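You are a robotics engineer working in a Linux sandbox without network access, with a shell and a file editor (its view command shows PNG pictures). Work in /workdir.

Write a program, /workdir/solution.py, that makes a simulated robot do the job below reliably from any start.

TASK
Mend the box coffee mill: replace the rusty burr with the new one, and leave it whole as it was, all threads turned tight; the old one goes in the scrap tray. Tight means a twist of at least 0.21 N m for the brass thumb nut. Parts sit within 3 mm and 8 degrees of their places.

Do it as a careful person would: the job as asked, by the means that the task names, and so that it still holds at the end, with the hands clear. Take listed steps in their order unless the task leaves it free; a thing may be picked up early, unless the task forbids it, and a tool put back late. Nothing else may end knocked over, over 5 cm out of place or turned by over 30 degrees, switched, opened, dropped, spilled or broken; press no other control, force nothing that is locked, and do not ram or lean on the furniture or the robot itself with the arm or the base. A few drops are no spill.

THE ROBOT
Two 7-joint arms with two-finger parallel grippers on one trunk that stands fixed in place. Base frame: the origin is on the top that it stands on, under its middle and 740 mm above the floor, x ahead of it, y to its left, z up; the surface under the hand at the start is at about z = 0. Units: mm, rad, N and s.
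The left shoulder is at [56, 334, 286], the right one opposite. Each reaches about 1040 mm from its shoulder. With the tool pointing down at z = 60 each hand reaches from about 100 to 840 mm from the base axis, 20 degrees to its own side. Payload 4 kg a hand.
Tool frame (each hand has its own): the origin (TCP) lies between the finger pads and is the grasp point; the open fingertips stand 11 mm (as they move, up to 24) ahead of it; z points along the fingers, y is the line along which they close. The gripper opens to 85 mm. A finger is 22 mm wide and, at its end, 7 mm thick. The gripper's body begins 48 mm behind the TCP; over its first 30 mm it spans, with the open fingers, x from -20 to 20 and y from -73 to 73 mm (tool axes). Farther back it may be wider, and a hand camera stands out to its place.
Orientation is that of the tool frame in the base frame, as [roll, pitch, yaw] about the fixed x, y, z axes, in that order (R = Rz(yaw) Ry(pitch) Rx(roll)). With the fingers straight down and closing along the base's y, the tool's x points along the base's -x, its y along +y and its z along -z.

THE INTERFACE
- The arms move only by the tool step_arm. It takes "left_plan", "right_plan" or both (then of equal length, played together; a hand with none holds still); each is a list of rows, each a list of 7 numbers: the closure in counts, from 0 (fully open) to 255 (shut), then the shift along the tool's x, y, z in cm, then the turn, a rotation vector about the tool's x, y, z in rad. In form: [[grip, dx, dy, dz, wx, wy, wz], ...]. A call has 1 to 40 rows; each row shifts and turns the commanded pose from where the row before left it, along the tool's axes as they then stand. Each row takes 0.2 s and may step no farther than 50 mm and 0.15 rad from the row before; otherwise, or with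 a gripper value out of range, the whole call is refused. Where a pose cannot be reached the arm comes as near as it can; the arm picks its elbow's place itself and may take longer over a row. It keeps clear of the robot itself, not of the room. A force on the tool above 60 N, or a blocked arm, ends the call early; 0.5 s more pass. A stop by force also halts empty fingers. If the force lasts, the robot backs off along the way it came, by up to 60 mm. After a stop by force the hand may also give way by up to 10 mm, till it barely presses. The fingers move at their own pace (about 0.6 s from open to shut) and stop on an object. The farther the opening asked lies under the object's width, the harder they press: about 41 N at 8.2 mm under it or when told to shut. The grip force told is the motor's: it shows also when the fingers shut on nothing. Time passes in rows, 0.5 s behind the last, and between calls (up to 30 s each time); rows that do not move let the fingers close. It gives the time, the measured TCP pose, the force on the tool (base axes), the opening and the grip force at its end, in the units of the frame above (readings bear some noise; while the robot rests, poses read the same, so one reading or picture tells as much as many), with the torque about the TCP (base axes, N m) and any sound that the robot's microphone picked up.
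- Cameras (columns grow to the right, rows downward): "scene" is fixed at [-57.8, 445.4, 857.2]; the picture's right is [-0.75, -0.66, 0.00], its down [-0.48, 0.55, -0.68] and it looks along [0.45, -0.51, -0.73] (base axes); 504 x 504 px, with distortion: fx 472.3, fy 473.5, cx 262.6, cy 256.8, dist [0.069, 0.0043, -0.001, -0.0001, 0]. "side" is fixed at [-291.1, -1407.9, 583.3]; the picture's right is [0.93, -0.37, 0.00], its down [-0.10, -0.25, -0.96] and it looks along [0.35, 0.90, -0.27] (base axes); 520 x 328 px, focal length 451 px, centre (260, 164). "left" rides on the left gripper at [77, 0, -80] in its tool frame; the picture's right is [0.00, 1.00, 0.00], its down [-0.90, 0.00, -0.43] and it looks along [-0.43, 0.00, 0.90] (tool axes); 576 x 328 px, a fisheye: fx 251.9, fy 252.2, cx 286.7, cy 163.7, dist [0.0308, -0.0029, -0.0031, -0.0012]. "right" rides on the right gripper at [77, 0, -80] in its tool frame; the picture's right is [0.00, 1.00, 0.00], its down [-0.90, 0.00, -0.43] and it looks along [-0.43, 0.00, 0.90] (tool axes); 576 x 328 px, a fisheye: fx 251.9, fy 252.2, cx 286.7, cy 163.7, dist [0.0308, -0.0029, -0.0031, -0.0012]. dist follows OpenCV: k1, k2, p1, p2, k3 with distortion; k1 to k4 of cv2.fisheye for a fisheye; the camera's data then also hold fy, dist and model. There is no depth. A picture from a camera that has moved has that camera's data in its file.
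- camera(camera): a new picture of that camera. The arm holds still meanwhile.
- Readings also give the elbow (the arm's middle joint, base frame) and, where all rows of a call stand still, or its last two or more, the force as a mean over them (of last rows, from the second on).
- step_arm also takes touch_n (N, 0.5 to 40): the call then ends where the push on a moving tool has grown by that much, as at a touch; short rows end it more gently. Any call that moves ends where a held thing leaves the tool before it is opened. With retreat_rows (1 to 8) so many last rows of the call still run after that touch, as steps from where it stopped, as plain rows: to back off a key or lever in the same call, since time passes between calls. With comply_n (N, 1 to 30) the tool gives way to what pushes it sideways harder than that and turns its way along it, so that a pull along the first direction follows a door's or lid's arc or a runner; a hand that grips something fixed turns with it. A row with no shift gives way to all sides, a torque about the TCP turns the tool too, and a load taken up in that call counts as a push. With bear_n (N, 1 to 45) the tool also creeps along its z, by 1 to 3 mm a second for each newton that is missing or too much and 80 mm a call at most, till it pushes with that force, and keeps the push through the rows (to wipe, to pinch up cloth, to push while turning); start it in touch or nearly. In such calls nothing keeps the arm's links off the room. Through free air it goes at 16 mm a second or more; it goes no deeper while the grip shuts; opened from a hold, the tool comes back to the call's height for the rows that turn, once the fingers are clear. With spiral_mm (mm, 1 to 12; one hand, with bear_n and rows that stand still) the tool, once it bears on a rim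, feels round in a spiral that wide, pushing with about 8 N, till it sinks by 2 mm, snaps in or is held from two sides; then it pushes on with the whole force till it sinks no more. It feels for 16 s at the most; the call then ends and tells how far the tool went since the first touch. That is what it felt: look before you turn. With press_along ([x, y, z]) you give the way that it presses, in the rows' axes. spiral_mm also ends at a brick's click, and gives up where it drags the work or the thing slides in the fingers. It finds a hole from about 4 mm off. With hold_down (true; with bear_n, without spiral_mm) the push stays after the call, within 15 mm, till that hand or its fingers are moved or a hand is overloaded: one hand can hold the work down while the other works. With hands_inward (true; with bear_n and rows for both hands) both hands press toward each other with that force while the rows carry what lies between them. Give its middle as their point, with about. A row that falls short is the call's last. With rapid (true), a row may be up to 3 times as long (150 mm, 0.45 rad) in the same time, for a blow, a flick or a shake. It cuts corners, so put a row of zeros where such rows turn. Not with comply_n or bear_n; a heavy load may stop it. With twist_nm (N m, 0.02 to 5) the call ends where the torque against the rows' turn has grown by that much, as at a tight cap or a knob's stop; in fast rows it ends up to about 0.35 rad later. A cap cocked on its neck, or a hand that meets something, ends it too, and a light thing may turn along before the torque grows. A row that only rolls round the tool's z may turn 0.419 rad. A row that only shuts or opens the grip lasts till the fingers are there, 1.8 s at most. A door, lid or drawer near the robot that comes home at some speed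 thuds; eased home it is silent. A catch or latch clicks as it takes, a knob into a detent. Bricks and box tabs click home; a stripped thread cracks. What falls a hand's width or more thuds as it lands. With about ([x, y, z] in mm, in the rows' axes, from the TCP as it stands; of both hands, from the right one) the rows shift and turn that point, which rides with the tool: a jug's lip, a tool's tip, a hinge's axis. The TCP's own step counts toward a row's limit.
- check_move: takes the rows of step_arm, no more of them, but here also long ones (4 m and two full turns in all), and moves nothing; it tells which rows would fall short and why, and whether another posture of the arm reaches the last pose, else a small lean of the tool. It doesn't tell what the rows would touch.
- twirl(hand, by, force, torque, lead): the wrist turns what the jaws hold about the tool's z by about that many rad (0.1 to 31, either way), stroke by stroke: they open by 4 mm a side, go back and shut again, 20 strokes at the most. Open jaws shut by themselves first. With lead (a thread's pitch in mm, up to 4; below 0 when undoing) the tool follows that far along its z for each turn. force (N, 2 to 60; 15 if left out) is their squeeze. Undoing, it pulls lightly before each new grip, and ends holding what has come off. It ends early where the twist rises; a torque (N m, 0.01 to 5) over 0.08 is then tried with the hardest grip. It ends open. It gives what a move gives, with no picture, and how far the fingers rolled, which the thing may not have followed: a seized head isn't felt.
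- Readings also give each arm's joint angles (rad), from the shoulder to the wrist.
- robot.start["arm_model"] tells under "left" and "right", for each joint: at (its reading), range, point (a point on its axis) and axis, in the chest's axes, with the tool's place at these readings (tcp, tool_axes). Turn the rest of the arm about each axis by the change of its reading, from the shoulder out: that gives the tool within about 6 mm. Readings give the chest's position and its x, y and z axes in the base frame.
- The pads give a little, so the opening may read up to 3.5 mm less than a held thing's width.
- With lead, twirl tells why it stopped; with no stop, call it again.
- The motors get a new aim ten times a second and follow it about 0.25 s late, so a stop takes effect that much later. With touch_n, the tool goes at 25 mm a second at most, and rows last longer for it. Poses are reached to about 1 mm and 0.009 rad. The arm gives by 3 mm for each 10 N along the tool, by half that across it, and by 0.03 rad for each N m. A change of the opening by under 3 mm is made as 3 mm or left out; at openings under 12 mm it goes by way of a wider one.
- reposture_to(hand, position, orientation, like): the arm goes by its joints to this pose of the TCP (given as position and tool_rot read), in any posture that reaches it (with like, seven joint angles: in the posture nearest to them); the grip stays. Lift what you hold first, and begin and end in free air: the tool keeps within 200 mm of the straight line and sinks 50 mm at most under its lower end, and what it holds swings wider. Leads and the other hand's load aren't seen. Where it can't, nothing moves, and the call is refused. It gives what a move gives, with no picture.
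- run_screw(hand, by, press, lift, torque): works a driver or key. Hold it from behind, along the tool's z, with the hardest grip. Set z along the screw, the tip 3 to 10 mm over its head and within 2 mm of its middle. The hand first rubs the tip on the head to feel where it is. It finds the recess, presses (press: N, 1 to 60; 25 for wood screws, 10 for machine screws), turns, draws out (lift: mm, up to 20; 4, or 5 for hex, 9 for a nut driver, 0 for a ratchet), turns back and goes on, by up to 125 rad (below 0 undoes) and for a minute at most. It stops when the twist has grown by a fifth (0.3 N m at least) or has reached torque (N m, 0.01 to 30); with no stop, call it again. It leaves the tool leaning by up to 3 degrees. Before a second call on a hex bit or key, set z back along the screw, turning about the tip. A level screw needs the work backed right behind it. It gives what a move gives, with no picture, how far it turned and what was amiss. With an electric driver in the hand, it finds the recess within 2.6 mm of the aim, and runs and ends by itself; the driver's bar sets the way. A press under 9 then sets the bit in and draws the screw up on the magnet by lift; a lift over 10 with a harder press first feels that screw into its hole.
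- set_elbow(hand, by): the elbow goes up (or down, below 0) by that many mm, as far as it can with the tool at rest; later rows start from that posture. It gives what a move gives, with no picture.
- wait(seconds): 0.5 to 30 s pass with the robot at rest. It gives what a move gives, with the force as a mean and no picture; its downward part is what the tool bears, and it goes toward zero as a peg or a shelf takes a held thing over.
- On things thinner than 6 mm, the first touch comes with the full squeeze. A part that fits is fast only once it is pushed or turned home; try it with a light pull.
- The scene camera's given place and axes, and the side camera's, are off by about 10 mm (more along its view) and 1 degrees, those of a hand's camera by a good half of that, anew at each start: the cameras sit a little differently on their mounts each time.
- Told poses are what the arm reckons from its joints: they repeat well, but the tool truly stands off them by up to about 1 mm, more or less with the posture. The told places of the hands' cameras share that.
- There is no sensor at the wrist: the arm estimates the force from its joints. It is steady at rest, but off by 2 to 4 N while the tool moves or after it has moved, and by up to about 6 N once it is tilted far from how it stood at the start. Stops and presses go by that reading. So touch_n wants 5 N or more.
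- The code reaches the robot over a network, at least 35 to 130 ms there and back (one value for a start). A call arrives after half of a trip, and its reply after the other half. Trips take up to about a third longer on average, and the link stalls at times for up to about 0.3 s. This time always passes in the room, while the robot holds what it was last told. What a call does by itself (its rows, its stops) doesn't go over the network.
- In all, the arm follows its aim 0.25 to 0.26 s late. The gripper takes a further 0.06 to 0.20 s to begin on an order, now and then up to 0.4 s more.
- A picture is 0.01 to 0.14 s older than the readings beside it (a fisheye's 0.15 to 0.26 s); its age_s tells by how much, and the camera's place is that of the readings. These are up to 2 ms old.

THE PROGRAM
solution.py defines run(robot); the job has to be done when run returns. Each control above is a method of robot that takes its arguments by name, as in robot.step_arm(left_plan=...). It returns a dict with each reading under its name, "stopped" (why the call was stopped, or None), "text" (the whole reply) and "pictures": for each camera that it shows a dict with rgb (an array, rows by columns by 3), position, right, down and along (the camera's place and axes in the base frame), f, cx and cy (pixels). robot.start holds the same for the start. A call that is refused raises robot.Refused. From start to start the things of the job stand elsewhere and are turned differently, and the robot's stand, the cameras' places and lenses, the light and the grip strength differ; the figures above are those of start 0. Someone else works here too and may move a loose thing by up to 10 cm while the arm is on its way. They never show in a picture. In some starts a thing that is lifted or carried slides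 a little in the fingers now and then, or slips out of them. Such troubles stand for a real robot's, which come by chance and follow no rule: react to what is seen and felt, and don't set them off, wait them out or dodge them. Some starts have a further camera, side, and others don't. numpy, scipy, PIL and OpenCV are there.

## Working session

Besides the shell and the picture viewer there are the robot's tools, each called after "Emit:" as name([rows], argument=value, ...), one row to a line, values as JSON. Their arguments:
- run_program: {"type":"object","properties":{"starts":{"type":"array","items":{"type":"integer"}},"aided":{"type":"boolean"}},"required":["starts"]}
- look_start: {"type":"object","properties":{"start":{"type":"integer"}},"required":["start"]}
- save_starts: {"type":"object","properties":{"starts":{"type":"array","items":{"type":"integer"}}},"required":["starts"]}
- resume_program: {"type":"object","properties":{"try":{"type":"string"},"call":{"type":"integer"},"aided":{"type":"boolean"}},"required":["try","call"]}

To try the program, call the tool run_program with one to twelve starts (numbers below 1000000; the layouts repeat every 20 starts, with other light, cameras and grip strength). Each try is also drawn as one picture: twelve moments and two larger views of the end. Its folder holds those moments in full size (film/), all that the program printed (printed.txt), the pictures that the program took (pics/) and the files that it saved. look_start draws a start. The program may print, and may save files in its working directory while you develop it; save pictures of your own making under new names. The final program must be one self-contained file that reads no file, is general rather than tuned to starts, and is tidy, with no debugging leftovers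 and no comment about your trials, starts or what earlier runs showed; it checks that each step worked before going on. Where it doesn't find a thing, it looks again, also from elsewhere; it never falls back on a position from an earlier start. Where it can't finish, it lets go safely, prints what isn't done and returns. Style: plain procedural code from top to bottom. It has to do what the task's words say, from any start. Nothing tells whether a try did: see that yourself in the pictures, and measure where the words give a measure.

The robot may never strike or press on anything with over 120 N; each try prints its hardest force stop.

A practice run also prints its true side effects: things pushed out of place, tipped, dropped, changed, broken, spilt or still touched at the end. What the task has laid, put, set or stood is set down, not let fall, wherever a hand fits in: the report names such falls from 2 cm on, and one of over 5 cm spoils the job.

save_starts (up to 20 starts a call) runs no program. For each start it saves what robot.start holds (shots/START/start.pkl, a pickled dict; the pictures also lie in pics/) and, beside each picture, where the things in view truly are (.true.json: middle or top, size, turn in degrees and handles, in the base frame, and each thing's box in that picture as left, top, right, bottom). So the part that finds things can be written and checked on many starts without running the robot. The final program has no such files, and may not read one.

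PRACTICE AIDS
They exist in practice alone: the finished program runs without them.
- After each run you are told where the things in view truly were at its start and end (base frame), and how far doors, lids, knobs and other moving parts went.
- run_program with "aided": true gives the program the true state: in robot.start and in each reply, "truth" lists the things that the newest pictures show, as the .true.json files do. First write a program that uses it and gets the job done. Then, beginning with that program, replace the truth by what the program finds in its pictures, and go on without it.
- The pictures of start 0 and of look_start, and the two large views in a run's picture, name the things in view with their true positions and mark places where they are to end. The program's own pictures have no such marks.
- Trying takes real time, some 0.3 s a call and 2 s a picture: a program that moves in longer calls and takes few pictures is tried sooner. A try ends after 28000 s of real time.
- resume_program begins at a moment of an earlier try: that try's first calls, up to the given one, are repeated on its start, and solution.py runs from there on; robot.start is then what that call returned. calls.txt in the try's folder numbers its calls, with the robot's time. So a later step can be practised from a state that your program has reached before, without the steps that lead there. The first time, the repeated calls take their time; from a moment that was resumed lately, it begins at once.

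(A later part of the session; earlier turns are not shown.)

```bash
cd /workdir; ls; wc -l src/*.py; cat build.sh; cat src/p1_shapes.py src/p2_pictures.py
```

```text
bak
build.sh
cg.py
crops.py
dry.py
dump.py
e.py
ed.py
loc.py
loc2.py
mont.py
pics
runs
shots
solution.py
src
start0
t1.py
t2.py
t3.py
t4.py
t5.py
t6.py
t7.py
t8.py
tab.py
tq.py
tr
vlib.py
xlib.py
   239 src/aided.py
    31 src/drops.py
    28 src/exp_t.py
  1622 src/main.py
   179 src/p1_shapes.py
   182 src/p2_pictures.py
   246 src/p3_arm.py
   223 src/p4_find.py
   157 src/p4b_lost.py
   635 src/p5_job.py
    35 src/slips.py
    77 src/tail.py
  3654 total
#!/bin/bash
cd /workdir/src; cat p1_shapes.py p2_pictures.py p3_arm.py p4_find.py p4b_lost.py p5_job.py > main.py
if [ "$1" = final ]; then cp main.py ../solution.py; else cat main.py tail.py $1 > ../solution.py; fi
python -m pyflakes main.py 2>/dev/null; python -c "import ast;ast.parse(open('../solution.py').read())"; wc -l ../solution.py
"""Replace the rusty burr of the box coffee mill, with the right arm and its hand camera.

Lengths are in mm, angles in degrees unless they say otherwise. A pose is (position, rotation matrix).
Each thing has a small solid model, which is matched to the edges in the pictures and keeps the hand off it.
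"""
from functools import lru_cache
from itertools import product

import cv2
import numpy as np
from scipy.optimize import least_squares
from scipy.spatial.transform import Rotation

UP = np.array([0.0, 0.0, 1.0])
BOARD_TOP = 8.0
TRAY_FLOOR = 12.0
SHAFT_TOP = 160.0

S = {}  # what the program knows as it goes


# ---------------------------------------------------------------- shapes

def turn(axis, degrees):
    return Rotation.from_euler(axis, degrees, degrees=True).as_matrix()


def heading(direction):
    return np.degrees(np.arctan2(direction[1], direction[0]))


def tilt_of(pose):
    return np.degrees(np.arccos(np.clip(pose[1][2, 2], -1, 1)))


def wrap(angle, period=360.0):
    return (angle + period / 2) % period - period / 2


def apart(a, b):
    return np.hypot(a[0] - b[0], a[1] - b[1])


def at_height(point, z):
    return np.array([point[0], point[1], z], float)


def placed(pose, points):
    return points @ pose[1].T + pose[0]


def lathe(profile, x=0.0):
    """A solid of revolution about an upright axis at x, from its closed outline of (radius, height)."""
    profile = np.array(profile, float)
    outline = np.where(profile[:, :1] == 0, profile - [30, 0], profile)
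    mask = np.zeros((int(profile[:, 1].max() + 70) * 4, int(profile[:, 0].max() + 70) * 4), np.uint8)
    cv2.fillPoly(mask, [np.round((outline + 30) * 4).astype(np.int32)], 1)
    depth = cv2.distanceTransform(1 - mask, cv2.DIST_L2, 5) - cv2.distanceTransform(mask, cv2.DIST_L2, 5)
    return {'profile': profile, 'depth': depth / 4, 'pose': (np.array([x, 0, 0]), np.eye(3))}


def block(xs, ys, zs, yaw=0.0):
    low, high = np.array([xs, ys, zs], float).T
    return {'half': abs(high - low) / 2, 'pose': (turn('z', yaw) @ (low + high) / 2, turn('z', yaw))}


BURR = [lathe([(4.5, 0), (17.6, 0), (11.2, 24), (4.7, 24)])]
SHAPES = {
    'mill': [block((-62, 62), (-62, 62), (0, 8)), block((-50, 50), (-50, 50), (8, 56)),
             lathe([(0, 56), (36, 56), (36, 58), (0, 58)]), lathe([(0, 58), (3.9, 58), (3.9, 152), (0, 152)])],
    'tray': [block((-55, 55), (side * 42, side * 44.5), (0, 23.5)) for side in (-1, 1)]
            + [block((side * 52, side * 55), (-42, 42), (0, 23.5)) for side in (-1, 1)],
    'old burr': BURR,
    'new burr': BURR,
    'ring': [lathe([(21, 0), (28, 0), (28, 26), (12.2, 26)])],
    'hopper': [lathe([(25.2, 0), (28, 0), (33.5, 8), (37.2, 18), (39.3, 28), (40, 36),
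                      (36.8, 36), (36.2, 28), (34, 18), (30.3, 8)]),
               lathe([(5, 0), (9.4, 0), (9.4, 10), (5, 10)])]
              + [block((9.4, 25), (-1.6, 1.6), (0, 3), yaw) for yaw in (0, 120, 240)],
    'sleeve': [lathe([(4.6, 0), (10, 0), (10, 32), (4.6, 32)])],
    'crank': [lathe([(4.3, 0), (11, 0), (11, 14), (4.3, 14)]), lathe([(0, 0), (12, 0), (12, 18), (0, 18)], -33),
              block((9, 70), (-6, 6), (1, 5)), block((-23, -9), (-6, 6), (1, 5)),
              lathe([(0, 5), (6.5, 5), (10.3, 25.5), (6.2, 30), (0, 30)], 63.7)],
    'nut': [lathe([(4.5, 0), (13.6, 0), (13.6, 17.3), (0, 17.3), (0, 14), (4.5, 14)])],
}


def distance(shape, pose, points):
    """How far the points lie outside the shape at this pose; below 0 inside."""
    points, nearest = (points - pose[0]) @ pose[1], np.inf
    for solid in shape:
        local = (points - solid['pose'][0]) @ solid['pose'][1]
        if 'half' in solid:
            over = abs(local) - solid['half']
            gap = np.linalg.norm(np.maximum(over, 0), axis=-1) + np.minimum(over.max(axis=-1), 0)
        else:
            rows, columns = solid['depth'].shape
            row = np.clip((local[..., 2] + 30) * 4 + 0.5, 0, rows - 1).astype(int)
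            column = np.minimum((np.hypot(local[..., 0], local[..., 1]) + 30) * 4 + 0.5, columns - 1).astype(int)
            gap = solid['depth'][row, column]
        nearest = np.minimum(nearest, gap)
    return nearest


def line(start, end, spacing):
    length = np.linalg.norm(end - start)
    count = max(1, int(length / spacing))
    points = start + np.outer((np.arange(count) + 0.5) / count, end - start)
    return np.hstack([points, np.tile((end - start) / length, (count, 1))])


def lathe_edges(profile, eye, spacing):
    """The sharp circles of a solid of revolution and its outline as seen from the eye."""
    edges = []
    for before, (r, z), after in zip(np.roll(profile, 1, axis=0), profile, np.roll(profile, -1, axis=0)):
        if r == 0:
            continue
        back, on = [r, z] - before, after - [r, z]
        a = np.linspace(0, 2 * np.pi, max(12, int(2 * np.pi * r / spacing)), endpoint=False)
        circle = np.stack([r * np.cos(a), r * np.sin(a), z + 0 * a, -np.sin(a), np.cos(a), 0 * a], axis=1)
        outward = eye[0] * np.cos(a) + eye[1] * np.sin(a) - r
        facing = [side[1] * outward - side[0] * (eye[2] - z) for side in (back, on)]
        sharp = back @ on < 0.8 * np.linalg.norm(back) * np.linalg.norm(on)
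        edges.append(circle[sharp | (facing[0] * facing[1] < 0)])
        cosine = (r + on[0] / on[1] * (eye[2] - z)) / (np.hypot(eye[0], eye[1]) + 1e-6) if abs(on[1]) > 3 else 1
        for side in (-1, 1) if abs(cosine) < 1 else ():
            out = turn('z', heading(eye) + side * np.degrees(np.arccos(cosine)))[:, 0]
            edges.append(line(r * out + z * UP, after[0] * out + after[1] * UP, spacing))
    return edges


def all_edges(shape, eye=1000 * UP, spacing=4.0):
    """Points along a shape's edges and their directions, in its own frame."""
    points, directions = [], []
    for solid in shape:
        if 'half' in solid:
            edges = [line(solid['half'] * np.roll([-1, a, b], axis), solid['half'] * np.roll([1, a, b], axis), spacing)
                     for axis in range(3) for a in (-1, 1) for b in (-1, 1)]
        else:
            edges = lathe_edges(solid['profile'], (eye - solid['pose'][0]) @ solid['pose'][1], spacing)
        edges = np.vstack(edges)
        points.append(placed(solid['pose'], edges[:, :3]))
        directions.append(edges[:, 3:] @ solid['pose'][1].T)
    return np.vstack(points), np.vstack(directions)


OUTLINES = {name: all_edges(shape)[0] for name, shape in SHAPES.items()}
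MIDDLES = {name: (outline.min(axis=0) + outline.max(axis=0)) / 2 for name, outline in OUTLINES.items()}


def visible_edges(shape, pose, eye, others=(), spacing=2.0):
    """Those edges that neither the thing itself nor the others, given as (shape, pose), hide from the eye."""
    points, directions = all_edges(shape, (eye - pose[0]) @ pose[1], spacing)
    starts = placed(pose, points)
    rays = (eye - starts) / np.linalg.norm(eye - starts, axis=1, keepdims=True)
    free = np.ones(len(points), bool)
    for steps in np.split(np.r_[np.arange(0.0, 6, 0.5), np.arange(6, 60, 1.5), np.arange(60, 160, 3)], [4, 20]):
        for other, place in [(shape, pose), *others]:
            probes = starts[free, None] + steps[:, None] * rays[free, None]
            free[free] = distance(other, place, probes).min(axis=1) > -0.45
    return points[free], directions[free]


def fingertip(opening):
    """How far the fingertips stand ahead of the TCP."""
    return np.sqrt(57 ** 2 - (opening / 2 - 6) ** 2) - 33


def finger_shape(opening):
    """The fingers and their links at this opening, in the tool frame."""
    tip, inner = fingertip(opening), opening / 2
    return [block(xs, (side * ys[0], side * ys[1]), zs) for side in (-1, 1) for xs, ys, zs in (
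        ((-11, 11), (inner, inner + 7.5), (tip - 38, tip)),
        ((-8, 8), (inner + 7, inner + 15), (tip - 38, tip - 6)),
        ((-19, 19), (inner, inner + 34), (tip - 72, tip - 38)))]


HAND_BODY = [block((-20, 20), (-65, 65), (-80, -48)), block((-38, 38), (-55, 55), (-150, -80)),
             block((40, 100), (-22, 22), (-120, -65)), block((-48, 48), (-48, 48), (-350, -150))]


# ---------------------------------------------------------------- pictures

def mounted(view, mount):
    """The camera's true place and axes: the told ones, corrected by a shift and a turn (rad) of its mount."""
    return view['position'] + view['axes'] @ mount[:3], view['axes'] @ Rotation.from_rotvec(mount[3:]).as_matrix()


def eye_of(view):
    return mounted(view, S['mount'])[0]


def project(view, points, mount=None):
    eye, axes = mounted(view, S['mount'] if mount is None else mount)
    local = (points - eye) @ axes
    aside = np.hypot(local[..., 0], local[..., 1]) + 1e-9
    angle = np.minimum(np.arctan2(aside, local[..., 2]), 1.4)
    radius = angle * np.polyval([*view['dist'][::-1], 1], angle * angle)
    return local[..., :2] * (radius / aside)[..., None] * view['focal'] + view['centre']


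def unproject(view, pixels, z):
    """The points at height z that these pixels show."""
    eye, axes = mounted(view, S['mount'])
    flat = (pixels - view['centre']) / view['focal']
    radius = angle = np.linalg.norm(flat, axis=-1, keepdims=True) + 1e-9
    for _ in range(4):
        angle = radius / np.polyval([*view['dist'][::-1], 1], angle * angle)
    rays = np.concatenate([flat / radius * np.sin(angle), np.cos(angle)], axis=-1) @ axes.T
    return eye + rays * (z - eye[2]) / np.minimum(rays[..., 2:], -0.05)


def sample(image, pixels):
    flat = pixels.reshape(-1, 2).astype(np.float32)
    padded = np.vstack([flat, np.zeros((1000 - len(flat) % 1000, 2), np.float32)]).reshape(-1, 1000, 2)
    values = cv2.remap(image, padded, None, cv2.INTER_LINEAR, borderValue=0)
    return values.reshape(-1, *image.shape[2:])[:len(flat)].reshape(pixels.shape[:-1] + image.shape[2:])


def covered(view, shape, pose, margin):
    """The pixels that a shape covers, with a margin of so many pixels."""
    mask = np.zeros(view['pixels'].shape[:2], np.uint8)
    for solid in shape:
        corners = project(view, placed(pose, all_edges([solid])[0]))
        cv2.fillConvexPoly(mask, cv2.convexHull(corners.round().astype(np.int32)), 1)
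    return cv2.dilate(mask, np.ones((2 * margin + 1, 2 * margin + 1), np.uint8)) > 0


def edge_field(colours, blur):
    """Per pixel the colour gradient's doubled angle, as two numbers, and its square."""
    smooth = cv2.GaussianBlur(colours, (0, 0), blur)
    gx, gy = (cv2.Scharr(smooth, -1, *order, scale=blur / 32) for order in ((1, 0), (0, 1)))
    return np.dstack([(gx * gx - gy * gy).sum(axis=2), (2 * gx * gy).sum(axis=2), (gx * gx + gy * gy).sum(axis=2)])


def make_view(picture, tool, opening):
    """A picture with its camera, the pixels that the fingers leave clear, its tints beside the board's, its edges."""
    rgb = picture['rgb'].astype(np.float32)
    view = {'position': np.array(picture['position']), 'dist': list(picture['dist']),
            'axes': Rotation.from_matrix(np.array([picture[k] for k in ('right', 'down', 'along')]).T).as_matrix(),
            'focal': np.array([picture['f'], picture['fy']]), 'centre': np.array([picture['cx'], picture['cy']]),
            'pixels': np.dstack(np.meshgrid(np.arange(rgb.shape[1]), np.arange(rgb.shape[0])))}
    lit = np.linalg.norm((view['pixels'] - view['centre']) / view['focal'], axis=2) < 1.1
    lit[-26:] = False  # the palm may show at the lower edge
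    fingers = covered(view, finger_shape(opening), tool, 3 if S['mount'].any() else 20)
    view['clear'] = (lit & ~fingers).astype(np.float32)
    smooth = cv2.GaussianBlur(rgb, (0, 0), 1.0) + 6
    greenish = (smooth[..., 1] > 1.15 * smooth[..., 0]) & (smooth[..., 1] > 1.05 * smooth[..., 2])
    board = np.median(smooth[greenish], axis=0) if greenish.any() else np.array([90.0, 140, 100], np.float32)
    tint = np.log(smooth / board)
    view['redness'], view['blueness'] = tint[..., 0] - tint[..., 1], tint[..., 2] - tint[..., 1]
    view['green'] = (np.hypot(view['redness'], view['blueness']) < 0.22) & (tint[..., 1] > -1.0)
    colours = np.log(rgb + 0.15 * board[1])
    colours -= 0.5 * colours.mean(axis=2, keepdims=True)
    view['colours'] = cv2.GaussianBlur(colours, (0, 0), 1.0)
    view['fine'], view['coarse'] = edge_field(colours, 0.9), edge_field(colours, 2.0)
    return view


# ---------------------------------------------------------------- matching models to pictures

FAINT = 0.022 ** 2


def normals(view, points, directions):
    along = project(view, points + 0.2 * directions) - project(view, points - 0.2 * directions)
    return along[:, ::-1] * [1, -1] / (np.linalg.norm(along, axis=1, keepdims=True) + 1e-9)


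def across(field, normal):
    """How much more the colours change along the normal than across it."""
    nx, ny = normal[..., 0], normal[..., 1]
    return field[..., 0] * (nx * nx - ny * ny) + field[..., 1] * 2 * nx * ny


def agreement(view, points, directions, shifts=0.0, scale='fine'):
    """How many of the edge points lie on a like edge of the picture, and how many are in view, for each shift."""
    pixels = project(view, points + shifts)
    field, clear = sample(view[scale], pixels), sample(view['clear'], pixels)
    alike = across(field, normals(view, points, directions)) / (field[..., 2] + FAINT)
    return (alike * clear).sum(axis=-1), clear.sum(axis=-1)


def match(view, pose, edges, shifts=0.0, scale='fine'):
    """The share of a thing's edges that the picture shows, for each shift of its pose."""
    alike, in_view = agreement(view, placed(pose, edges[0]), edges[1] @ pose[1].T, shifts, scale)
    return alike / np.maximum(in_view, 0.5 * len(edges[0]) + 1)


def snap(view, points, directions, reach):
    """For each edge point the nearby picture edge: its pixel, its normal and a weight."""
    pixels, normal = project(view, points), normals(view, points, directions)
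    steps = np.arange(-reach - 0.5, reach + 0.6, 0.5)
    probes = pixels[:, None] + steps[:, None] * normal[:, None]
    strength = np.sqrt(np.maximum(across(sample(view['fine'], probes), normal[:, None]), 0))
    left, middle, right = strength[:, :-2], strength[:, 1:-1], strength[:, 2:]
    quality = (middle > left) * (middle >= right) * middle ** 2 / (middle ** 2 + 2 * FAINT)
    best = np.arange(len(points)), (quality / (1 + (steps[1:-1] / reach) ** 2)).argmax(axis=1)
    offset = steps[1:-1][best[1]] + 0.25 * (right - left)[best] / np.maximum((2 * middle - left - right)[best], 1e-6)
    weight = quality[best] * (sample(view['clear'], probes).min(axis=1) > 0.5)
    return pixels + np.clip(offset, -reach, reach)[:, None] * normal, normal, weight


def shifted(pose, change):
    """The pose moved by three lengths and turned about its own origin by three angles, along the base's axes."""
    return pose[0] + change[:3], Rotation.from_rotvec(np.radians(change[3:])).as_matrix() @ pose[1]


def refine(views, shape, pose, freedom, others=(), reaches=(3.0, 2.0, 1.5), hints=None):
    """Fit a pose to the views. Each row of freedom is a change of the pose that is about likely.

    Hints are the poses at which the single views seem to show the thing; with them the camera's mount is fitted too.
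    """
    freedom, start, told = np.array(freedom, float), pose, S['mount']
    amounts = np.zeros(len(freedom) + (6 if hints else 0))

    def unpack(values):
        mount = told + values[-6:] * [5, 5, 5, 0.01, 0.01, 0.01] if hints else told
        return shifted(start, values[:len(freedom)] @ freedom), mount

    def misses(values):
        now, mount = unpack(values)
        gaps = np.concatenate([weight * ((project(view, placed(now, points), mount) - pixels) * normal).sum(axis=1)
                               for view, (points, _), (pixels, normal, weight) in zip(views, edges, found)])
        return np.concatenate([gaps / (1 + (3 * gaps / reach) ** 2) ** 0.25, values])

    edges = [visible_edges(shape, pose, eye_of(view), others) for view in views]
    if max(len(points) for points, _ in edges) < 8:
        return pose
    seeming = hints or [pose] * len(views)
    for reach in reaches:
        found = [snap(view, placed(seen, points), directions @ seen[1].T, reach)
                 for view, seen, (points, directions) in zip(views, seeming, edges)]
        amounts = least_squares(misses, amounts, max_nfev=15, ftol=1e-4).x
        pose, S['mount'] = unpack(amounts)
        seeming = [pose] * len(views)
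    return pose


def likeness(view, shape, pose, others=()):
    edges = visible_edges(shape, pose, eye_of(view), others)
    return match(view, pose, edges) if len(edges[0]) >= 8 else 0.0


def search(view, shape, pose, radius, yaws=(0,), others=()):
    """The likeness and pose of the best match within a level radius of a pose, turned by any of the yaws."""
    step = np.linalg.norm(eye_of(view) - pose[0]) / 120
    ticks = np.arange(-(radius // step), radius // step + 1) * step
    shifts = np.array([[x, y, 0] for x in ticks for y in ticks if np.hypot(x, y) <= radius])
    tries = []
    for yaw in yaws:
        turned = pose[0], turn('z', yaw) @ pose[1]
        edges = visible_edges(shape, turned, eye_of(view), others, 2.5 * step)
        if len(edges[0]) >= 8:
            scores = match(view, turned, edges, shifts[:, None], 'coarse')
            tries.append((scores.max(), pose[0] + shifts[scores.argmax()], turned[1]))
    best = 0.0, pose
    for _, *rough in sorted(tries, key=lambda entry: -entry[0])[:3]:
        fitted = refine([view], shape, rough, np.diag([3, 3, 0.3, 0.1, 0.1, 5]), others, (4.0, 3.0, 2.0, 1.5))
        best = max(best, (likeness(view, shape, fitted, others), fitted), key=lambda entry: entry[0])
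    return best
```

```bash
cd /workdir; cat src/p3_arm.py src/p4_find.py
```

```text
# ---------------------------------------------------------------- the arm

SHOULDER = np.array([60.0, -335.0, 286.0])
LEFT_SHOULDER = SHOULDER * [1, -1, 1]
UPPER_ARM, FOREARM, HAND = 421.0, 314.0, 310.0
STILL = [0.0] * 6


class Slipped(Exception):
    """The held part has left the fingers."""


class Stuck(Exception):
    """The job cannot go on."""


def tool_axes(yaw, lean):
    """Fingers down, turned by yaw about the vertical and leaning so that the camera comes over them."""
    return turn('z', yaw) @ np.diag([-1.0, 1, -1]) @ turn('y', lean)


def tool_pose(hand='right'):
    return np.array(S['read'][hand + '_position']), Rotation.from_euler('xyz', S['read'][hand + '_tool_rot']).as_matrix()


def held_pose(tool=None):
    position, axes = tool or tool_pose()
    return position + axes @ S['grasp'][0], axes @ S['grasp'][1]


def send(rows, **options):
    """Play rows and keep track of the commanded pose. Tells whether they ran to their end."""
    closure = int(np.clip(round((85.2 - S['opening']) * 3), 0, 255))
    plan = [[closure, *map(float, row)] for row in rows]
    reply = S['read'] = S['robot'].step_arm(right_plan=plan, **options)
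    (position, axes), swing = S['aim'], 0.0
    for row in rows:
        turned = axes @ Rotation.from_rotvec(row[3:]).as_matrix()
        swing += wrap(heading(turned[:, 1]) - heading(axes[:, 1]))
        position, axes = position + axes @ row[:3] * 10, turned
    whole = not reply['stopped'] and 'out of reach' not in reply['text']
    if whole and 'bear_n' not in options:
        S['aim'] = position, axes
    else:
        S['aim'], S['fixes'] = tool_pose(), 0
    midway = S['yaw'] + swing / 2
    S['yaw'] = midway + wrap(heading(S['aim'][1][:, 1]) - 90 - midway)
    S['lean'] = np.degrees(np.arctan2(S['aim'][1][2, 0], -S['aim'][1][2, 2]))
    if S['held'] and reply['right_width'] < S['held_width'] - 3:
        S['at'][S['held']], S['held'] = held_pose(), None
        raise Slipped()
    return whole


def trim_aim():
    """In free air, average the measured poses into the reckoned commanded one, which drifts at each stop."""
    (position, axes), (measured, measured_axes) = S['aim'], tool_pose()
    S['fixes'] += 1
    gain = 1.0 if np.linalg.norm(measured - position) > 2 else max(1 / (S['fixes'] + 0.5), 0.2)
    twist = Rotation.from_matrix(axes.T @ measured_axes).as_rotvec()
    S['aim'] = position + gain * (measured - position), axes @ Rotation.from_rotvec(gain * twist).as_matrix()


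def stations(start, goal, pace):
    """The (position, yaw, lean) after each row of a straight move at so many mm a row."""
    count = int(max(np.linalg.norm(goal[0] - start[0]) / pace, np.hypot(goal[1] - start[1], goal[2] - start[2]) / 7.5)) + 1
    return [[a + (b - a) * (i + 1) / count for a, b in zip(start, goal)] for i in range(count)]


def move(*legs, **options):
    """Go along legs of (position, yaw, lean, mm a row) and come to rest. Tells whether it got there."""
    (position, axes), rows = S['aim'], []
    start = position, S['yaw'], S['lean']
    for *goal, pace in legs:
        for point, yaw, lean in stations(start, goal, pace):
            turned = tool_axes(yaw, lean)
            rows.append([*axes.T @ (point - position) / 10, *Rotation.from_matrix(axes.T @ turned).as_rotvec()])
            position, axes = point, turned
        start = goal
    rows.append(STILL)
    whole = all(send(rows[i:i + 40], **options) for i in range(0, len(rows), 40))
    if whole and not options:
        trim_aim()
    return whole


def straight(position, pace, **options):
    return move((position, S['yaw'], S['lean'], pace), **options)


def roll(radians, **options):
    count = int(abs(radians) / 0.41) + 1
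    return send([[0, 0, 0, 0, 0, radians / count]] * count, **options)


def set_opening(opening):
    S['opening'] = opening
    send([STILL])
    return S['read']['right_width']


def look():
    picture = S['robot'].camera(camera='right')['pictures']['right']
    return make_view(picture, tool_pose(), S['read']['right_width'])


def park_left_arm():
    position, axes = tool_pose('left')
    way = np.array([350.0, 580, 400]) - position
    count = int(np.linalg.norm(way) / 45) + 1
    S['read'] = S['robot'].step_arm(left_plan=[[0, *map(float, axes.T @ way / count / 10), 0, 0, 0]] * count)


# ---------------------------------------------------------------- room to move

def things(*but):
    return [(SHAPES[name], pose) for name, pose in S['at'].items() if name not in but]


@lru_cache
def hand_points(opening):
    """Points on the hand at this opening, in the tool frame."""
    points = [all_edges(finger_shape(opening), spacing=4)[0]]
    for solid in HAND_BODY:
        ticks = [np.linspace(-half, half, int(half / (6 + solid['half'].min() / 4)) + 2) for half in solid['half']]
        points.append(placed(solid['pose'], np.stack(np.meshgrid(*ticks), axis=-1).reshape(-1, 3)))
    return np.vstack(points)


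def room(points, *but):
    """How far the points keep from the known things and from whatever stands behind the board."""
    behind = np.maximum(S['far_edge'] + 10 + 0.3 * points[:, 2] - points[:, 0], points[:, 2] - 290).min()
    near = [(shape, pose, points[np.linalg.norm(points - pose[0], axis=1) < 200]) for shape, pose in things(*but)]
    return min([behind] + [distance(*entry).min() for entry in near if len(entry[2])])


RISES = (0, 8, 16, 28, 50, 80, 120, 160)


def room_above(points, *but):
    """The room that the points have on their way straight up."""
    return min(room(points + rise * UP, *but) for rise in RISES)


def hand_room(station, opening, *but, least=-np.inf):
    """The hand's room at a (position, yaw, lean) and straight above it, or the first gap found under the least."""
    shape, axes, gap = finger_shape(opening) + HAND_BODY, tool_axes(*station[1:]), np.inf
    edges = np.vstack([placed(pose, OUTLINES[name]) for name, pose in S['at'].items() if name not in but] + [-1000 * UP])
    for rise in RISES:
        tool = station[0] + rise * UP, axes
        gap = min(gap, room(placed(tool, hand_points(opening)), *but))
        gap = gap if gap < least else min(gap, distance(shape, tool, edges).min())
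        if gap < least:
            break
    return gap


def reachable(position, yaw, lean, slack=0):
    """Whether the wrist is within the arm's reach and stays bent, wherever the elbow goes; a straight one may flip."""
    along = tool_axes(yaw, lean)[:, 2]
    wrist = position - HAND * along
    span = np.linalg.norm(wrist - SHOULDER)
    if min(span - 280, 712 - span, apart(wrist, [0, 0]) - 150, apart(wrist, LEFT_SHOULDER) - 210, 370 - wrist[1]) < -slack:
        return False
    forearm = np.arccos((FOREARM ** 2 + span ** 2 - UPPER_ARM ** 2) / (2 * FOREARM * span))
    return 10 - slack / 3 < np.degrees(np.arccos(along @ (wrist - SHOULDER) / span) - forearm) < 105


def hand_yaws(position, wanted, step=10.0):
    """The yaws that the wrist can take at a position, a step apart, the nearest to the wanted one first."""
    top = min(heading(position - SHOULDER) - 25, 40)
    yaws = wanted + step * np.arange(-36, 37)
    return sorted(yaws[(yaws < top) & (yaws > top - 295)], key=lambda yaw: abs(yaw - wanted))


def tool_at(point, yaw, lean, offset):
    """The (position, yaw, lean) of the tool that brings an offset in its own frame to the point."""
    return point - tool_axes(yaw, lean) @ offset, yaw, lean


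def best_yaw(point, yaws, lean, offset, opening, *but):
    """The first of the yaws that is in reach and leaves the hand enough room, else the roomiest."""
    best = -np.inf, None
    for yaw in yaws:
        position = tool_at(point, yaw, lean, offset)[0]
        if reachable(position, yaw, lean) and reachable(position + 60 * UP, yaw, lean):
            gap = hand_room((position, yaw, lean), opening, *but)
            best = max(best, (min(gap, 8) - 0.04 * abs(yaw - yaws[0]), yaw), key=lambda entry: entry[0])
            if gap > 8:
                break
    if best[1] is None:
        raise Stuck(f'the place {point[:2].round()} is out of reach')
    return best[1]


def ways_across(position, yaw, lean, lowest):
    """Level ways to over a position, the low ones first: straight, turning first or last, or with the hand upright."""
    for z in [lowest] + [lowest + rise for rise in (15, 40, 80, 130, 180, 240) if lowest + rise < 330]:
        here, there = at_height(S['aim'][0], z), at_height(position, z)
        start, end = (here, S['yaw'], S['lean']), (there, yaw, lean)
        yield [start, end]
        yield [start, (here, yaw, lean), end]
        yield [start, (there, S['yaw'], S['lean']), end]
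        if not S['held'] or z > 200:
            yield [start, (here, S['yaw'], 0), (there, yaw, 0), end]


def way_is_free(points, way):
    passed = [station for start, goal in zip(way, way[1:]) for station in stations(start, goal, 20)][:-1]
    return (all(reachable(*station, slack=15) for station in passed)
            and all(room(placed((at, tool_axes(yaw, lean)), points)) > 9 for at, yaw, lean in passed))


def untwist():
    """High over the board, bring the arm back into its plain posture, with the elbow up."""
    straight(at_height(S['aim'][0], 340), 25)
    orientation = Rotation.from_matrix(tool_axes(-90, 0)).as_euler('xyz').tolist()
    try:
        S['read'] = S['robot'].reposture_to(hand='right', position=[*S['middle'][:2].tolist(), 360.0],
                                            orientation=orientation, like=[0.9, 0.2, 0, 1.5, 0, 1.5, 0.7])
    except S['robot'].Refused:
        return
    S['aim'], S['fixes'] = tool_pose(), 0
    S.update(yaw=wrap(heading(S['aim'][1][:, 1])) - 90, lean=0.0)


def travel(position, yaw, lean):
    """Go up, across by the lowest way that is free and in reach, and down."""
    points = hand_points(round(max(S['opening'], S['read']['right_width'])))
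    if S['held']:
        points = np.vstack([points, placed(S['grasp'], OUTLINES[S['held']])])
    rising, pace = (15, 35) if S['held'] else (35, 40)
    for attempt in range(3):
        if attempt == 2 or (S['read']['right_joint angles'][5] < 0 and not S['held']):
            untwist()
        lowest = max(S['aim'][0][2], position[2])
        ways = list(ways_across(position, yaw, lean, max(lowest, 230) if attempt else lowest))
        detour = next(way for way in ways if len(way) == 4 and way[0][0][2] > 200)
        way = detour if attempt == 1 else next((way for way in ways if way_is_free(points, way)), detour)
        if move((*way[0], rising), *[(*corner, pace) for corner in way[1:]], (position, yaw, lean, pace)):
            return
        move((at_height(S['aim'][0], way[0][0][2]), S['yaw'], S['lean'], rising))
        move((*way[0], pace))
    raise Stuck(f'the way to {position.round()} is barred')


# ---------------------------------------------------------------- finding things

# seat: height of its foot on the mill. width: across the grip. lean, back, up: the tool's lean and the TCP's place
# from the foot; the lean keeps the palm off the shaft. seen: the least likeness that shows it on the shaft.
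PARTS = {
    'old burr': dict(seat=66, width=37, lean=44, back=8, up=26.5, seen=0.28),
    'new burr': dict(seat=66, width=37, lean=44, back=8, up=26.5, seen=0.28),
    'ring': dict(seat=66, width=56, lean=44, back=4, up=24.5, seen=0.62),
    'hopper': dict(seat=92, width=80, lean=0, back=0, up=31, seen=0.5),
    'sleeve': dict(seat=102, width=20, lean=0, back=0, up=38, seen=0.45),
    'crank': dict(seat=134, width=22, lean=0, back=0, up=27.5, seen=0.4),
    'nut': dict(seat=148, width=28, lean=0, back=0, up=31, seen=0.4),
}
CAMERA = np.array([77.0, 0, -80])
SEEN = 0.45  # the least likeness that counts as having found a thing


def stack_shape():
    """The mill with the round solids of the parts on its shaft."""
    return SHAPES['mill'] + [{**solid, 'pose': ((S['seats'][name] - BOARD_TOP) * UP, np.eye(3))}
                             for name in S['stack'] for solid in SHAPES[name][:2 if name == 'hopper' else 1]]


def in_hand():
    return [(SHAPES[S['held']], held_pose())] if S['held'] else []


def on_board(points, margin):
    centre, half, axes = S['board']
    return (abs((points[..., :2] - centre) @ axes) < half - margin).all(axis=-1)


def in_tray(point, margin=0):
    return 'tray' in S['at'] and (abs((point - S['at']['tray'][0]) @ S['at']['tray'][1])[:2] < [52 - margin, 42 - margin]).all()


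def floor_under(point):
    return TRAY_FLOOR if in_tray(point) else BOARD_TOP if on_board(point, 0) else 0.0


def look_down_on(point, height, wanted=None):
    """A picture from straight above the point, or from as near to that as the arm gets, at about this height."""
    point = at_height(point, height)
    S['opening'] = S['opening'] if S['held'] else 85
    for nearer in (0, 40, 80, 140):
        spot = point + nearer * (at_height(S['middle'], height) - point) / (apart(S['middle'], point) + 1)
        try:
            yaw = best_yaw(spot, hand_yaws(spot, S['yaw'] if wanted is None else wanted, 15), 25, CAMERA, 85)
            travel(*tool_at(spot, yaw, 25, CAMERA))
            break
        except Stuck:
            continue
    return look()


def opened(view, mask, size):
    """The clear part of a mask, without specks and slivers under so many pixels."""
    return cv2.morphologyEx((mask & (view['clear'] > 0)).astype(np.uint8), cv2.MORPH_OPEN, np.ones((size, size), np.uint8))


def patches(view, mask, z):
    """The middles of the mask's patches, taken to lie at height z, with their areas; the largest first."""
    _, _, stats, middles = cv2.connectedComponentsWithStats(opened(view, mask, 3))
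    points = unproject(view, middles[1:], z)
    areas = stats[1:, cv2.CC_STAT_AREA] * (np.linalg.norm(points - eye_of(view), axis=1) / view['focal'][0]) ** 2
    return [(points[i], areas[i]) for i in np.argsort(-areas) if areas[i] > 60]


def red(view):
    return ((view['redness'] > 1.0) & (view['blueness'] > 0.1)) | ((view['redness'] > 0.7) & (view['blueness'] > 0.25))


def strangers(view):
    """The places on the board where the picture shows something that the known things don't explain."""
    ground = unproject(view, view['pixels'], BOARD_TOP)
    odd = ~view['green'] & ~red(view) & on_board(ground, 6)
    odd &= np.linalg.norm(ground - eye_of(view), axis=2) < 1.9 * eye_of(view)[2]
    for shape, pose in things() + in_hand():
        odd &= ~covered(view, shape, pose, 4)
    return [point for point, _ in patches(view, odd, 25)]


def find_board(view):
    outlines = cv2.findContours(opened(view, view['green'], 5), cv2.RETR_EXTERNAL, cv2.CHAIN_APPROX_NONE)[0]
    if not outlines or max(map(cv2.contourArea, outlines)) < 5000:
        return False
    points = unproject(view, max(outlines, key=cv2.contourArea)[:, 0], BOARD_TOP)[:, :2]
    centre, size, yaw = box = cv2.minAreaRect(points.astype(np.float32))
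    S['board'] = np.array(centre), np.array(size) / 2, turn('z', yaw)[:2, :2]
    S['far_edge'] = cv2.boxPoints(box)[:, 0].max()
    return True


def set_mill(pose):
    """Note where the mill stands, and with it the parts on its shaft."""
    before = S['at'].get('mill', pose)
    yaw = heading(before[1][:, 0])
    swing = wrap(heading(pose[1][:, 0]) - yaw, 90)
    S['at']['mill'] = at_height(pose[0], BOARD_TOP), turn('z', yaw + swing)
    for name in S['stack']:
        foot, axes = S['at'].get(name, (S['seats'][name] * UP, pose[1]))
        S['at'][name] = at_height(pose[0], foot[2]), turn('z', swing) @ axes


def spot_mill(view):
    """Look for the mill all over a picture."""
    for point, area in patches(view, ~view['green'] & ~red(view) & on_board(unproject(view, view['pixels'], 40), 0), 50)[:3]:
        if area > 4000:
            score, pose = search(view, stack_shape(), (at_height(point, BOARD_TOP), np.eye(3)), 55, range(0, 90, 10), in_hand())
            if score > SEEN:
                set_mill(pose)
                return True
    return False


def spot_tray(view):
    """Look for the tray all over a picture."""
    for point, area in patches(view, red(view) & on_board(unproject(view, view['pixels'], 20), -60), 20)[:2]:
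        if area > 2500:
            score, pose = search(view, SHAPES['tray'], (at_height(point, BOARD_TOP), np.eye(3)), 35, range(0, 180, 10), in_hand())
            if score > 0.3:
                S['at']['tray'] = at_height(pose[0], BOARD_TOP), pose[1]
                return True
    return False


def overviews():
    """Pictures from high up, always from the same places along the board."""
    for y, yaw in ((-20, 0), (150, -90), (0, -180), (-200, -90)):
        yield look_down_on(np.array([S['middle'][0], y, 0]), 420, yaw)


def seek(spot, name):
    if not spot(look_down_on(S['at'][name][0], 420)) and not any(spot(view) for view in overviews()):
        raise Stuck(f'the {name} is not to be seen')


def check_mill(view):
    """Bring the mill's pose up to date from a near picture. Tells whether it still stood where it was thought to."""
    before = S['at']['mill']
    score, pose = search(view, stack_shape(), before, 15, (0,), in_hand())
    if S['held'] and score > 0.25 and apart(pose[0], before[0]) < 3:
        return True
    if score > SEEN:
        set_mill(pose)
    else:
        seek(spot_mill, 'mill')
    return score > SEEN and apart(pose[0], before[0]) < 6


def spins(name):
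    """The turns about its axis at which a part looks different."""
    return {'crank': range(-180, 180, 8), 'hopper': range(-60, 60, 6)}.get(name, (0,))


def check_on_shaft(view, name, axes):
    """Measure a part at its seat on the shaft. Tells whether it is there."""
    (middle, mill_axes), seat = S['at']['mill'], S['seats'][name]
    others = [(SHAPES[other], S['at'][other]) for other in ('mill', *S['stack']) if other != name]
    guess = at_height(middle, seat), turn('z', heading(axes[:, 0]))
    score, (foot, axes) = search(view, SHAPES[name], guess, 3 if name == 'ring' else 0, spins(name), others)
    if score < PARTS[name]['seen'] or apart(foot, middle) > 6:
        return False
    S['at'][name] = at_height(foot if name == 'ring' else middle, seat), turn('z', heading(axes[:, 0]))
    if len(spins(name)) > 1:
        S['headings'].setdefault(name, heading(axes[:, 0]) - heading(mill_axes[:, 0]))
    return True


def stands_out(view, shape, pose, others):
    """Whether a shape covers other colours than the board's and the tray's, and has those around it."""
    body, floor, clear = covered(view, shape, pose, 0), view['green'] | red(view), view['clear'] > 0
    rim = covered(view, shape, pose, 6) & ~covered(view, shape, pose, 3)
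    for other in others:
        rim &= ~covered(view, *other, 0)
    return (~floor)[body & clear].sum() > 0.2 * (body & clear).sum() and floor[rim & clear].sum() >= 0.4 * (rim & clear).sum()


def recognise(view, name, guess, radius):
    """Measure a part that stands on the board or in the tray near a guessed pose. Tells whether it is there."""
    shape, (foot, axes) = SHAPES[name], guess
    others = [entry for entry in things(name) if apart(entry[1][0], foot) < 160]
    guess = at_height(foot, floor_under(foot)), turn('z', heading(axes[:, 0]))
    score, pose = search(view, shape, guess, radius, spins(name), others)
    if score < SEEN or room(placed(pose, OUTLINES[name]), name) < -4 or not stands_out(view, shape, pose, others):
        return False
    S['at'][name] = at_height(pose[0], floor_under(pose[0])), turn('z', heading(pose[1][:, 0]))
    return True


def calibrate(views):
    """Look at the mill from several sides and fit the camera's mount, so that all views agree."""
    for shift, yaw, lean in (([0, -80, 245], 0, 0), ([0, -10, 215], -90, 40), ([0, 0, 225], -90, 0), ([0, 0, 215], -180, 0)):
        travel(at_height(S['at']['mill'][0], 0) + shift, yaw, lean)
        views.append(look())
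    found = [search(view, stack_shape(), S['at']['mill'], 25) for view in views]
    if min(score for score, _ in found) < SEEN:
        return False
    set_mill(refine(views, stack_shape(), S['at']['mill'], np.diag([10, 10, 0.5, 0.1, 0.1, 5]),
                    reaches=(6, 5, 4, 4, 3, 3, 2, 2, 2, 1.5, 1.5), hints=[pose for _, pose in found]))
    agreement = min(likeness(view, stack_shape(), S['at']['mill']) for view in views)
    return agreement > SEEN and check_on_shaft(views[-2], 'crank', np.eye(3))


def survey():
    """Find the board, the mill and its parts, the tray and the new burr."""
    for _ in range(3):
        S['mount'] = np.zeros(6)
        S['overviews'] = list(overviews())
        overview = next((view for view in S['overviews'] if find_board(view) and spot_mill(view)), None)
        if overview is None:
            raise Stuck('the mill is not to be seen')
        if calibrate([overview]):
            break
    else:
        raise Stuck('the pictures of the mill do not agree')
    find_board(overview)
    if not any(spot_tray(view) for view in S['overviews'][::-1]) and not any(spot_tray(view) for view in overviews()):
        raise Stuck('the tray is not to be seen')
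    if not any(recognise(view, 'new burr', (point, np.eye(3)), 15) for view in S['overviews'] for point in strangers(view)[:6]):
        hunt('new burr')
```

```bash
cd /workdir; cat src/p4b_lost.py
```

```text
# ---------------------------------------------------------------- finding a part that has fallen or been moved

SURE = 0.56  # a likeness that ends the search
GAZE = np.array([-0.43, 0, 0.9])  # the hand camera's line of sight, in the tool frame
CELL = 3.0
TUMBLING = np.diag([3.0, 3, 3, 10, 10, 10])


def postures(name):
    """The orientations in which a part is looked for."""
    if name == 'crank':
        leans = [turn('x', 90), turn('x', -90)] + [turn('y', pitch) for pitch in (-10, 0, 10, 20)]
        return [turn('z', yaw) @ lean for lean in leans for yaw in range(0, 360, 10)]
    return [turn('z', yaw) @ turn('x', tilt) for tilt in np.arange(0, 91 if name == 'sleeve' else 181, 22.5)
            for yaw in np.linspace(0, 360, int(15 * np.sin(np.radians(tilt))) + 1, endpoint=False)]


def resting_places(name, point, radius, others):
    """For each posture, the places of the part's foot near the point at which it lies on something or on the shaft."""
    outline = all_edges(SHAPES[name], spacing=6)[0]
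    outline = outline[np.hypot(outline[:, 0], outline[:, 1]) > 6]
    middle = MIDDLES[name]
    pad, side, top = int(np.linalg.norm(outline - middle, axis=1).max() / CELL) + 2, int(radius / CELL), 60
    grid = np.mgrid[-side - pad:side + pad + 1, -side - pad:side + pad + 1, -pad:top + pad]
    cells = at_height(point, 0) + CELL * np.moveaxis(grid, 0, -1)
    solid = cells[..., 2] < np.where(on_board(cells, 0), BOARD_TOP, 0) - 1
    for shape, pose in others:
        solid |= distance(shape, pose, cells) < -0.8
    shaft = [at_height(S['at']['mill'][0], z) for z in np.arange(S['seats'][name], SHAFT_TOP, CELL)]
    for axes in postures(name):
        blocked = np.zeros((2 * side + 1, 2 * side + 1, top), bool)
        for x, y, z in np.unique(((outline - middle) @ axes.T / CELL).round().astype(int), axis=0) + pad:
            blocked |= solid[x:x + 2 * side + 1, y:y + 2 * side + 1, z:z + top]
        feet = cells[pad:-pad, pad:-pad, pad + 1:-pad][blocked[..., :-1] & ~blocked[..., 1:]] - axes @ middle
        if len(feet):
            yield axes, feet
        if axes[2, 2] > 0.9 and apart(point, shaft[0]) < radius:
            yield axes, np.array(shaft)


def without_known_edges(view):
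    """The view with those edges blanked that the known things explain."""
    fresh = np.ones_like(view['clear'])
    for name, pose in S['at'].items():
        points = visible_edges(SHAPES[name], pose, eye_of(view), things(name))[0]
        for pixel in project(view, placed(pose, points)).round().astype(int):
            cv2.circle(fresh, pixel.tolist(), 2, 0, -1)
    return {**view, 'clear': view['clear'] * fresh}


def weigh(views, shape, pose, others):
    """The evidence for a pose in the views, which grows with the edges that it explains, its likeness, and the pose."""
    alike = in_view = 0.0
    for view in views:
        points, directions = visible_edges(shape, pose, eye_of(view), others)
        counts = agreement(view, placed(pose, points), directions @ pose[1].T)
        alike, in_view = alike + counts[0], in_view + counts[1]
    return alike - 0.3 * in_view, alike / (in_view + 10), pose


def fit_anyhow(views, name, point, radius):
    """The evidence, likeness and pose of the best fit of a part that lies in any way near the point."""
    shape, tries = SHAPES[name], []
    others = [entry for entry in things(name) if apart(entry[1][0], point) < radius + 160]
    blanked = [without_known_edges(view) for view in views]
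    for axes, feet in resting_places(name, point, radius, others):
        pose = np.median(feet, axis=0), axes
        scores = sum(match(view, pose, visible_edges(shape, pose, eye_of(view), (), 5), (feet - pose[0])[:, None], 'coarse')
                     for view in blanked)
        second = np.where(np.linalg.norm(feet - feet[scores.argmax()], axis=1) > 8, scores, -1).argmax()
        tries += [(scores[best], 0, (feet[best], axes)) for best in {scores.argmax(), second}]
    for count, reaches in ((60, (4, 2.5)), (8, (3, 2, 1.5))):
        tries = [weigh(blanked, shape, refine(views, shape, pose, TUMBLING, others, reaches), others)
                 for _, _, pose in sorted(tries, key=lambda entry: -entry[0])[:count]]
    if not tries:
        return 0, 0, None
    foot, axes = max(tries, key=lambda entry: entry[0])[2]
    flipped = foot + 2 * MIDDLES[name][2] * axes[:, 2], axes @ turn('x', 180)  # only its bore tells the nut's ends apart
    return max((weigh(blanked, shape, pose, others) for pose in ((foot, axes), flipped)), key=lambda entry: entry[0])


def viewpoints(point, bearing):
    """Stations from which the camera sees a point from this side: slanting ones, if the sight is free, then steep."""
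    for aside, height, margin in ((140, 165, 18), (70, 200, 5), (80, max(200, 290 - point[2]), -np.inf)):
        eye = point + aside * turn('z', bearing)[:, 0] + height * UP
        if room(line(point, eye, 5)[7:, :3]) > margin:
            for lean, yaw in product((0, 25, 45), hand_yaws(eye, bearing - 180, 30)):
                if (point - eye) @ tool_axes(yaw, lean) @ GAZE > 0.93 * np.linalg.norm(point - eye):
                    yield tool_at(eye, yaw, lean, CAMERA)


def look_round(point):
    """Near pictures of a place from three sides, or from those that the arm can reach."""
    views, S['opening'] = [], 85
    for bearing in (170, 50, -70):
        for station in viewpoints(point, bearing):
            if reachable(*station) and reachable(station[0] + 60 * UP, *station[1:]) and hand_room(station, 85, least=15) > 15:
                try:
                    travel(*station)
                    views.append(look())
                except Stuck:
                    pass
                break
    return views


def changes(view, before):
    """The places at or beyond the board's edges that look otherwise than in an earlier picture from the same place."""
    ground = unproject(view, view['pixels'], BOARD_TOP)
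    then, near = sample(before['colours'], project(before, ground)), np.ones((3, 3), np.uint8)
    change = np.maximum(view['colours'] - cv2.dilate(then, near), cv2.erode(then, near) - view['colours']).max(axis=2)
    beside = ~on_board(ground, 20) & on_board(ground, -250) & (ground[..., 0] < S['far_edge'] + 50)
    return [point for point, area in patches(view, (change > 0.14) & beside & (before['clear'] > 0), 15) if area < 5000]


def suspects(last):
    """The places where a lost part may lie: what is strange or new in the pictures, and the things that could hold it."""
    def nearest(points):
        return sorted(points, key=lambda point: apart(point, last))

    holders = [S['at'][name][0] + rise * UP for name, rise in (('mill', 95), ('hopper', 15), ('tray', 15)) if name in S['at']]
    yield from nearest(strangers(look_down_on(last, 420)))[:3]
    yield from [point for point in nearest(holders) if apart(point, last) < 70]
    for view, before in zip(overviews(), S['overviews']):
        yield from nearest(strangers(view) + changes(view, before))[:4]
    yield from nearest(holders + [at_height(last, 20)])


def hunt(name):
    """Find a part that isn't where it was thought to be: at its seat on the shaft, or lying anywhere in any way."""
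    last, axes = S['at'].pop(name, (S['middle'], np.eye(3)))
    if name in S['stack']:
        S['stack'].remove(name)
    if apart(last, S['at']['mill'][0]) < 100 and last[2] > 50:
        S['opening'] = 85
        travel(at_height(S['at']['mill'][0], 215), -90, 0)
        view = look()
        if check_mill(view) and check_on_shaft(view, name, axes):
            S['stack'].append(name)
            return
    tried, best = [], (SEEN, None)
    for point in suspects(last):
        if all(apart(point, other) > 25 for other in tried):
            tried.append(point)
            views = look_round(point)
            evidence, score, pose = fit_anyhow(views, name, point, 55) if views else (0, 0, None)
            best = max(best, (score, pose), key=lambda entry: entry[0])
            if score > SURE or (score > SEEN and evidence > 80):
                best = score, pose
                break
    if best[1] is None:
        raise Stuck(f'the {name} is not to be seen')
    S['at'][name] = best[1]
    reach = (placed(best[1], OUTLINES[name]) @ [1, 0, -0.3]).max() - 10  # it shows that the leaflet stands no nearer
    S['far_edge'] = max(S['far_edge'], min(reach, S['board'][0][0] + S['board'][1].min() + 15))
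```

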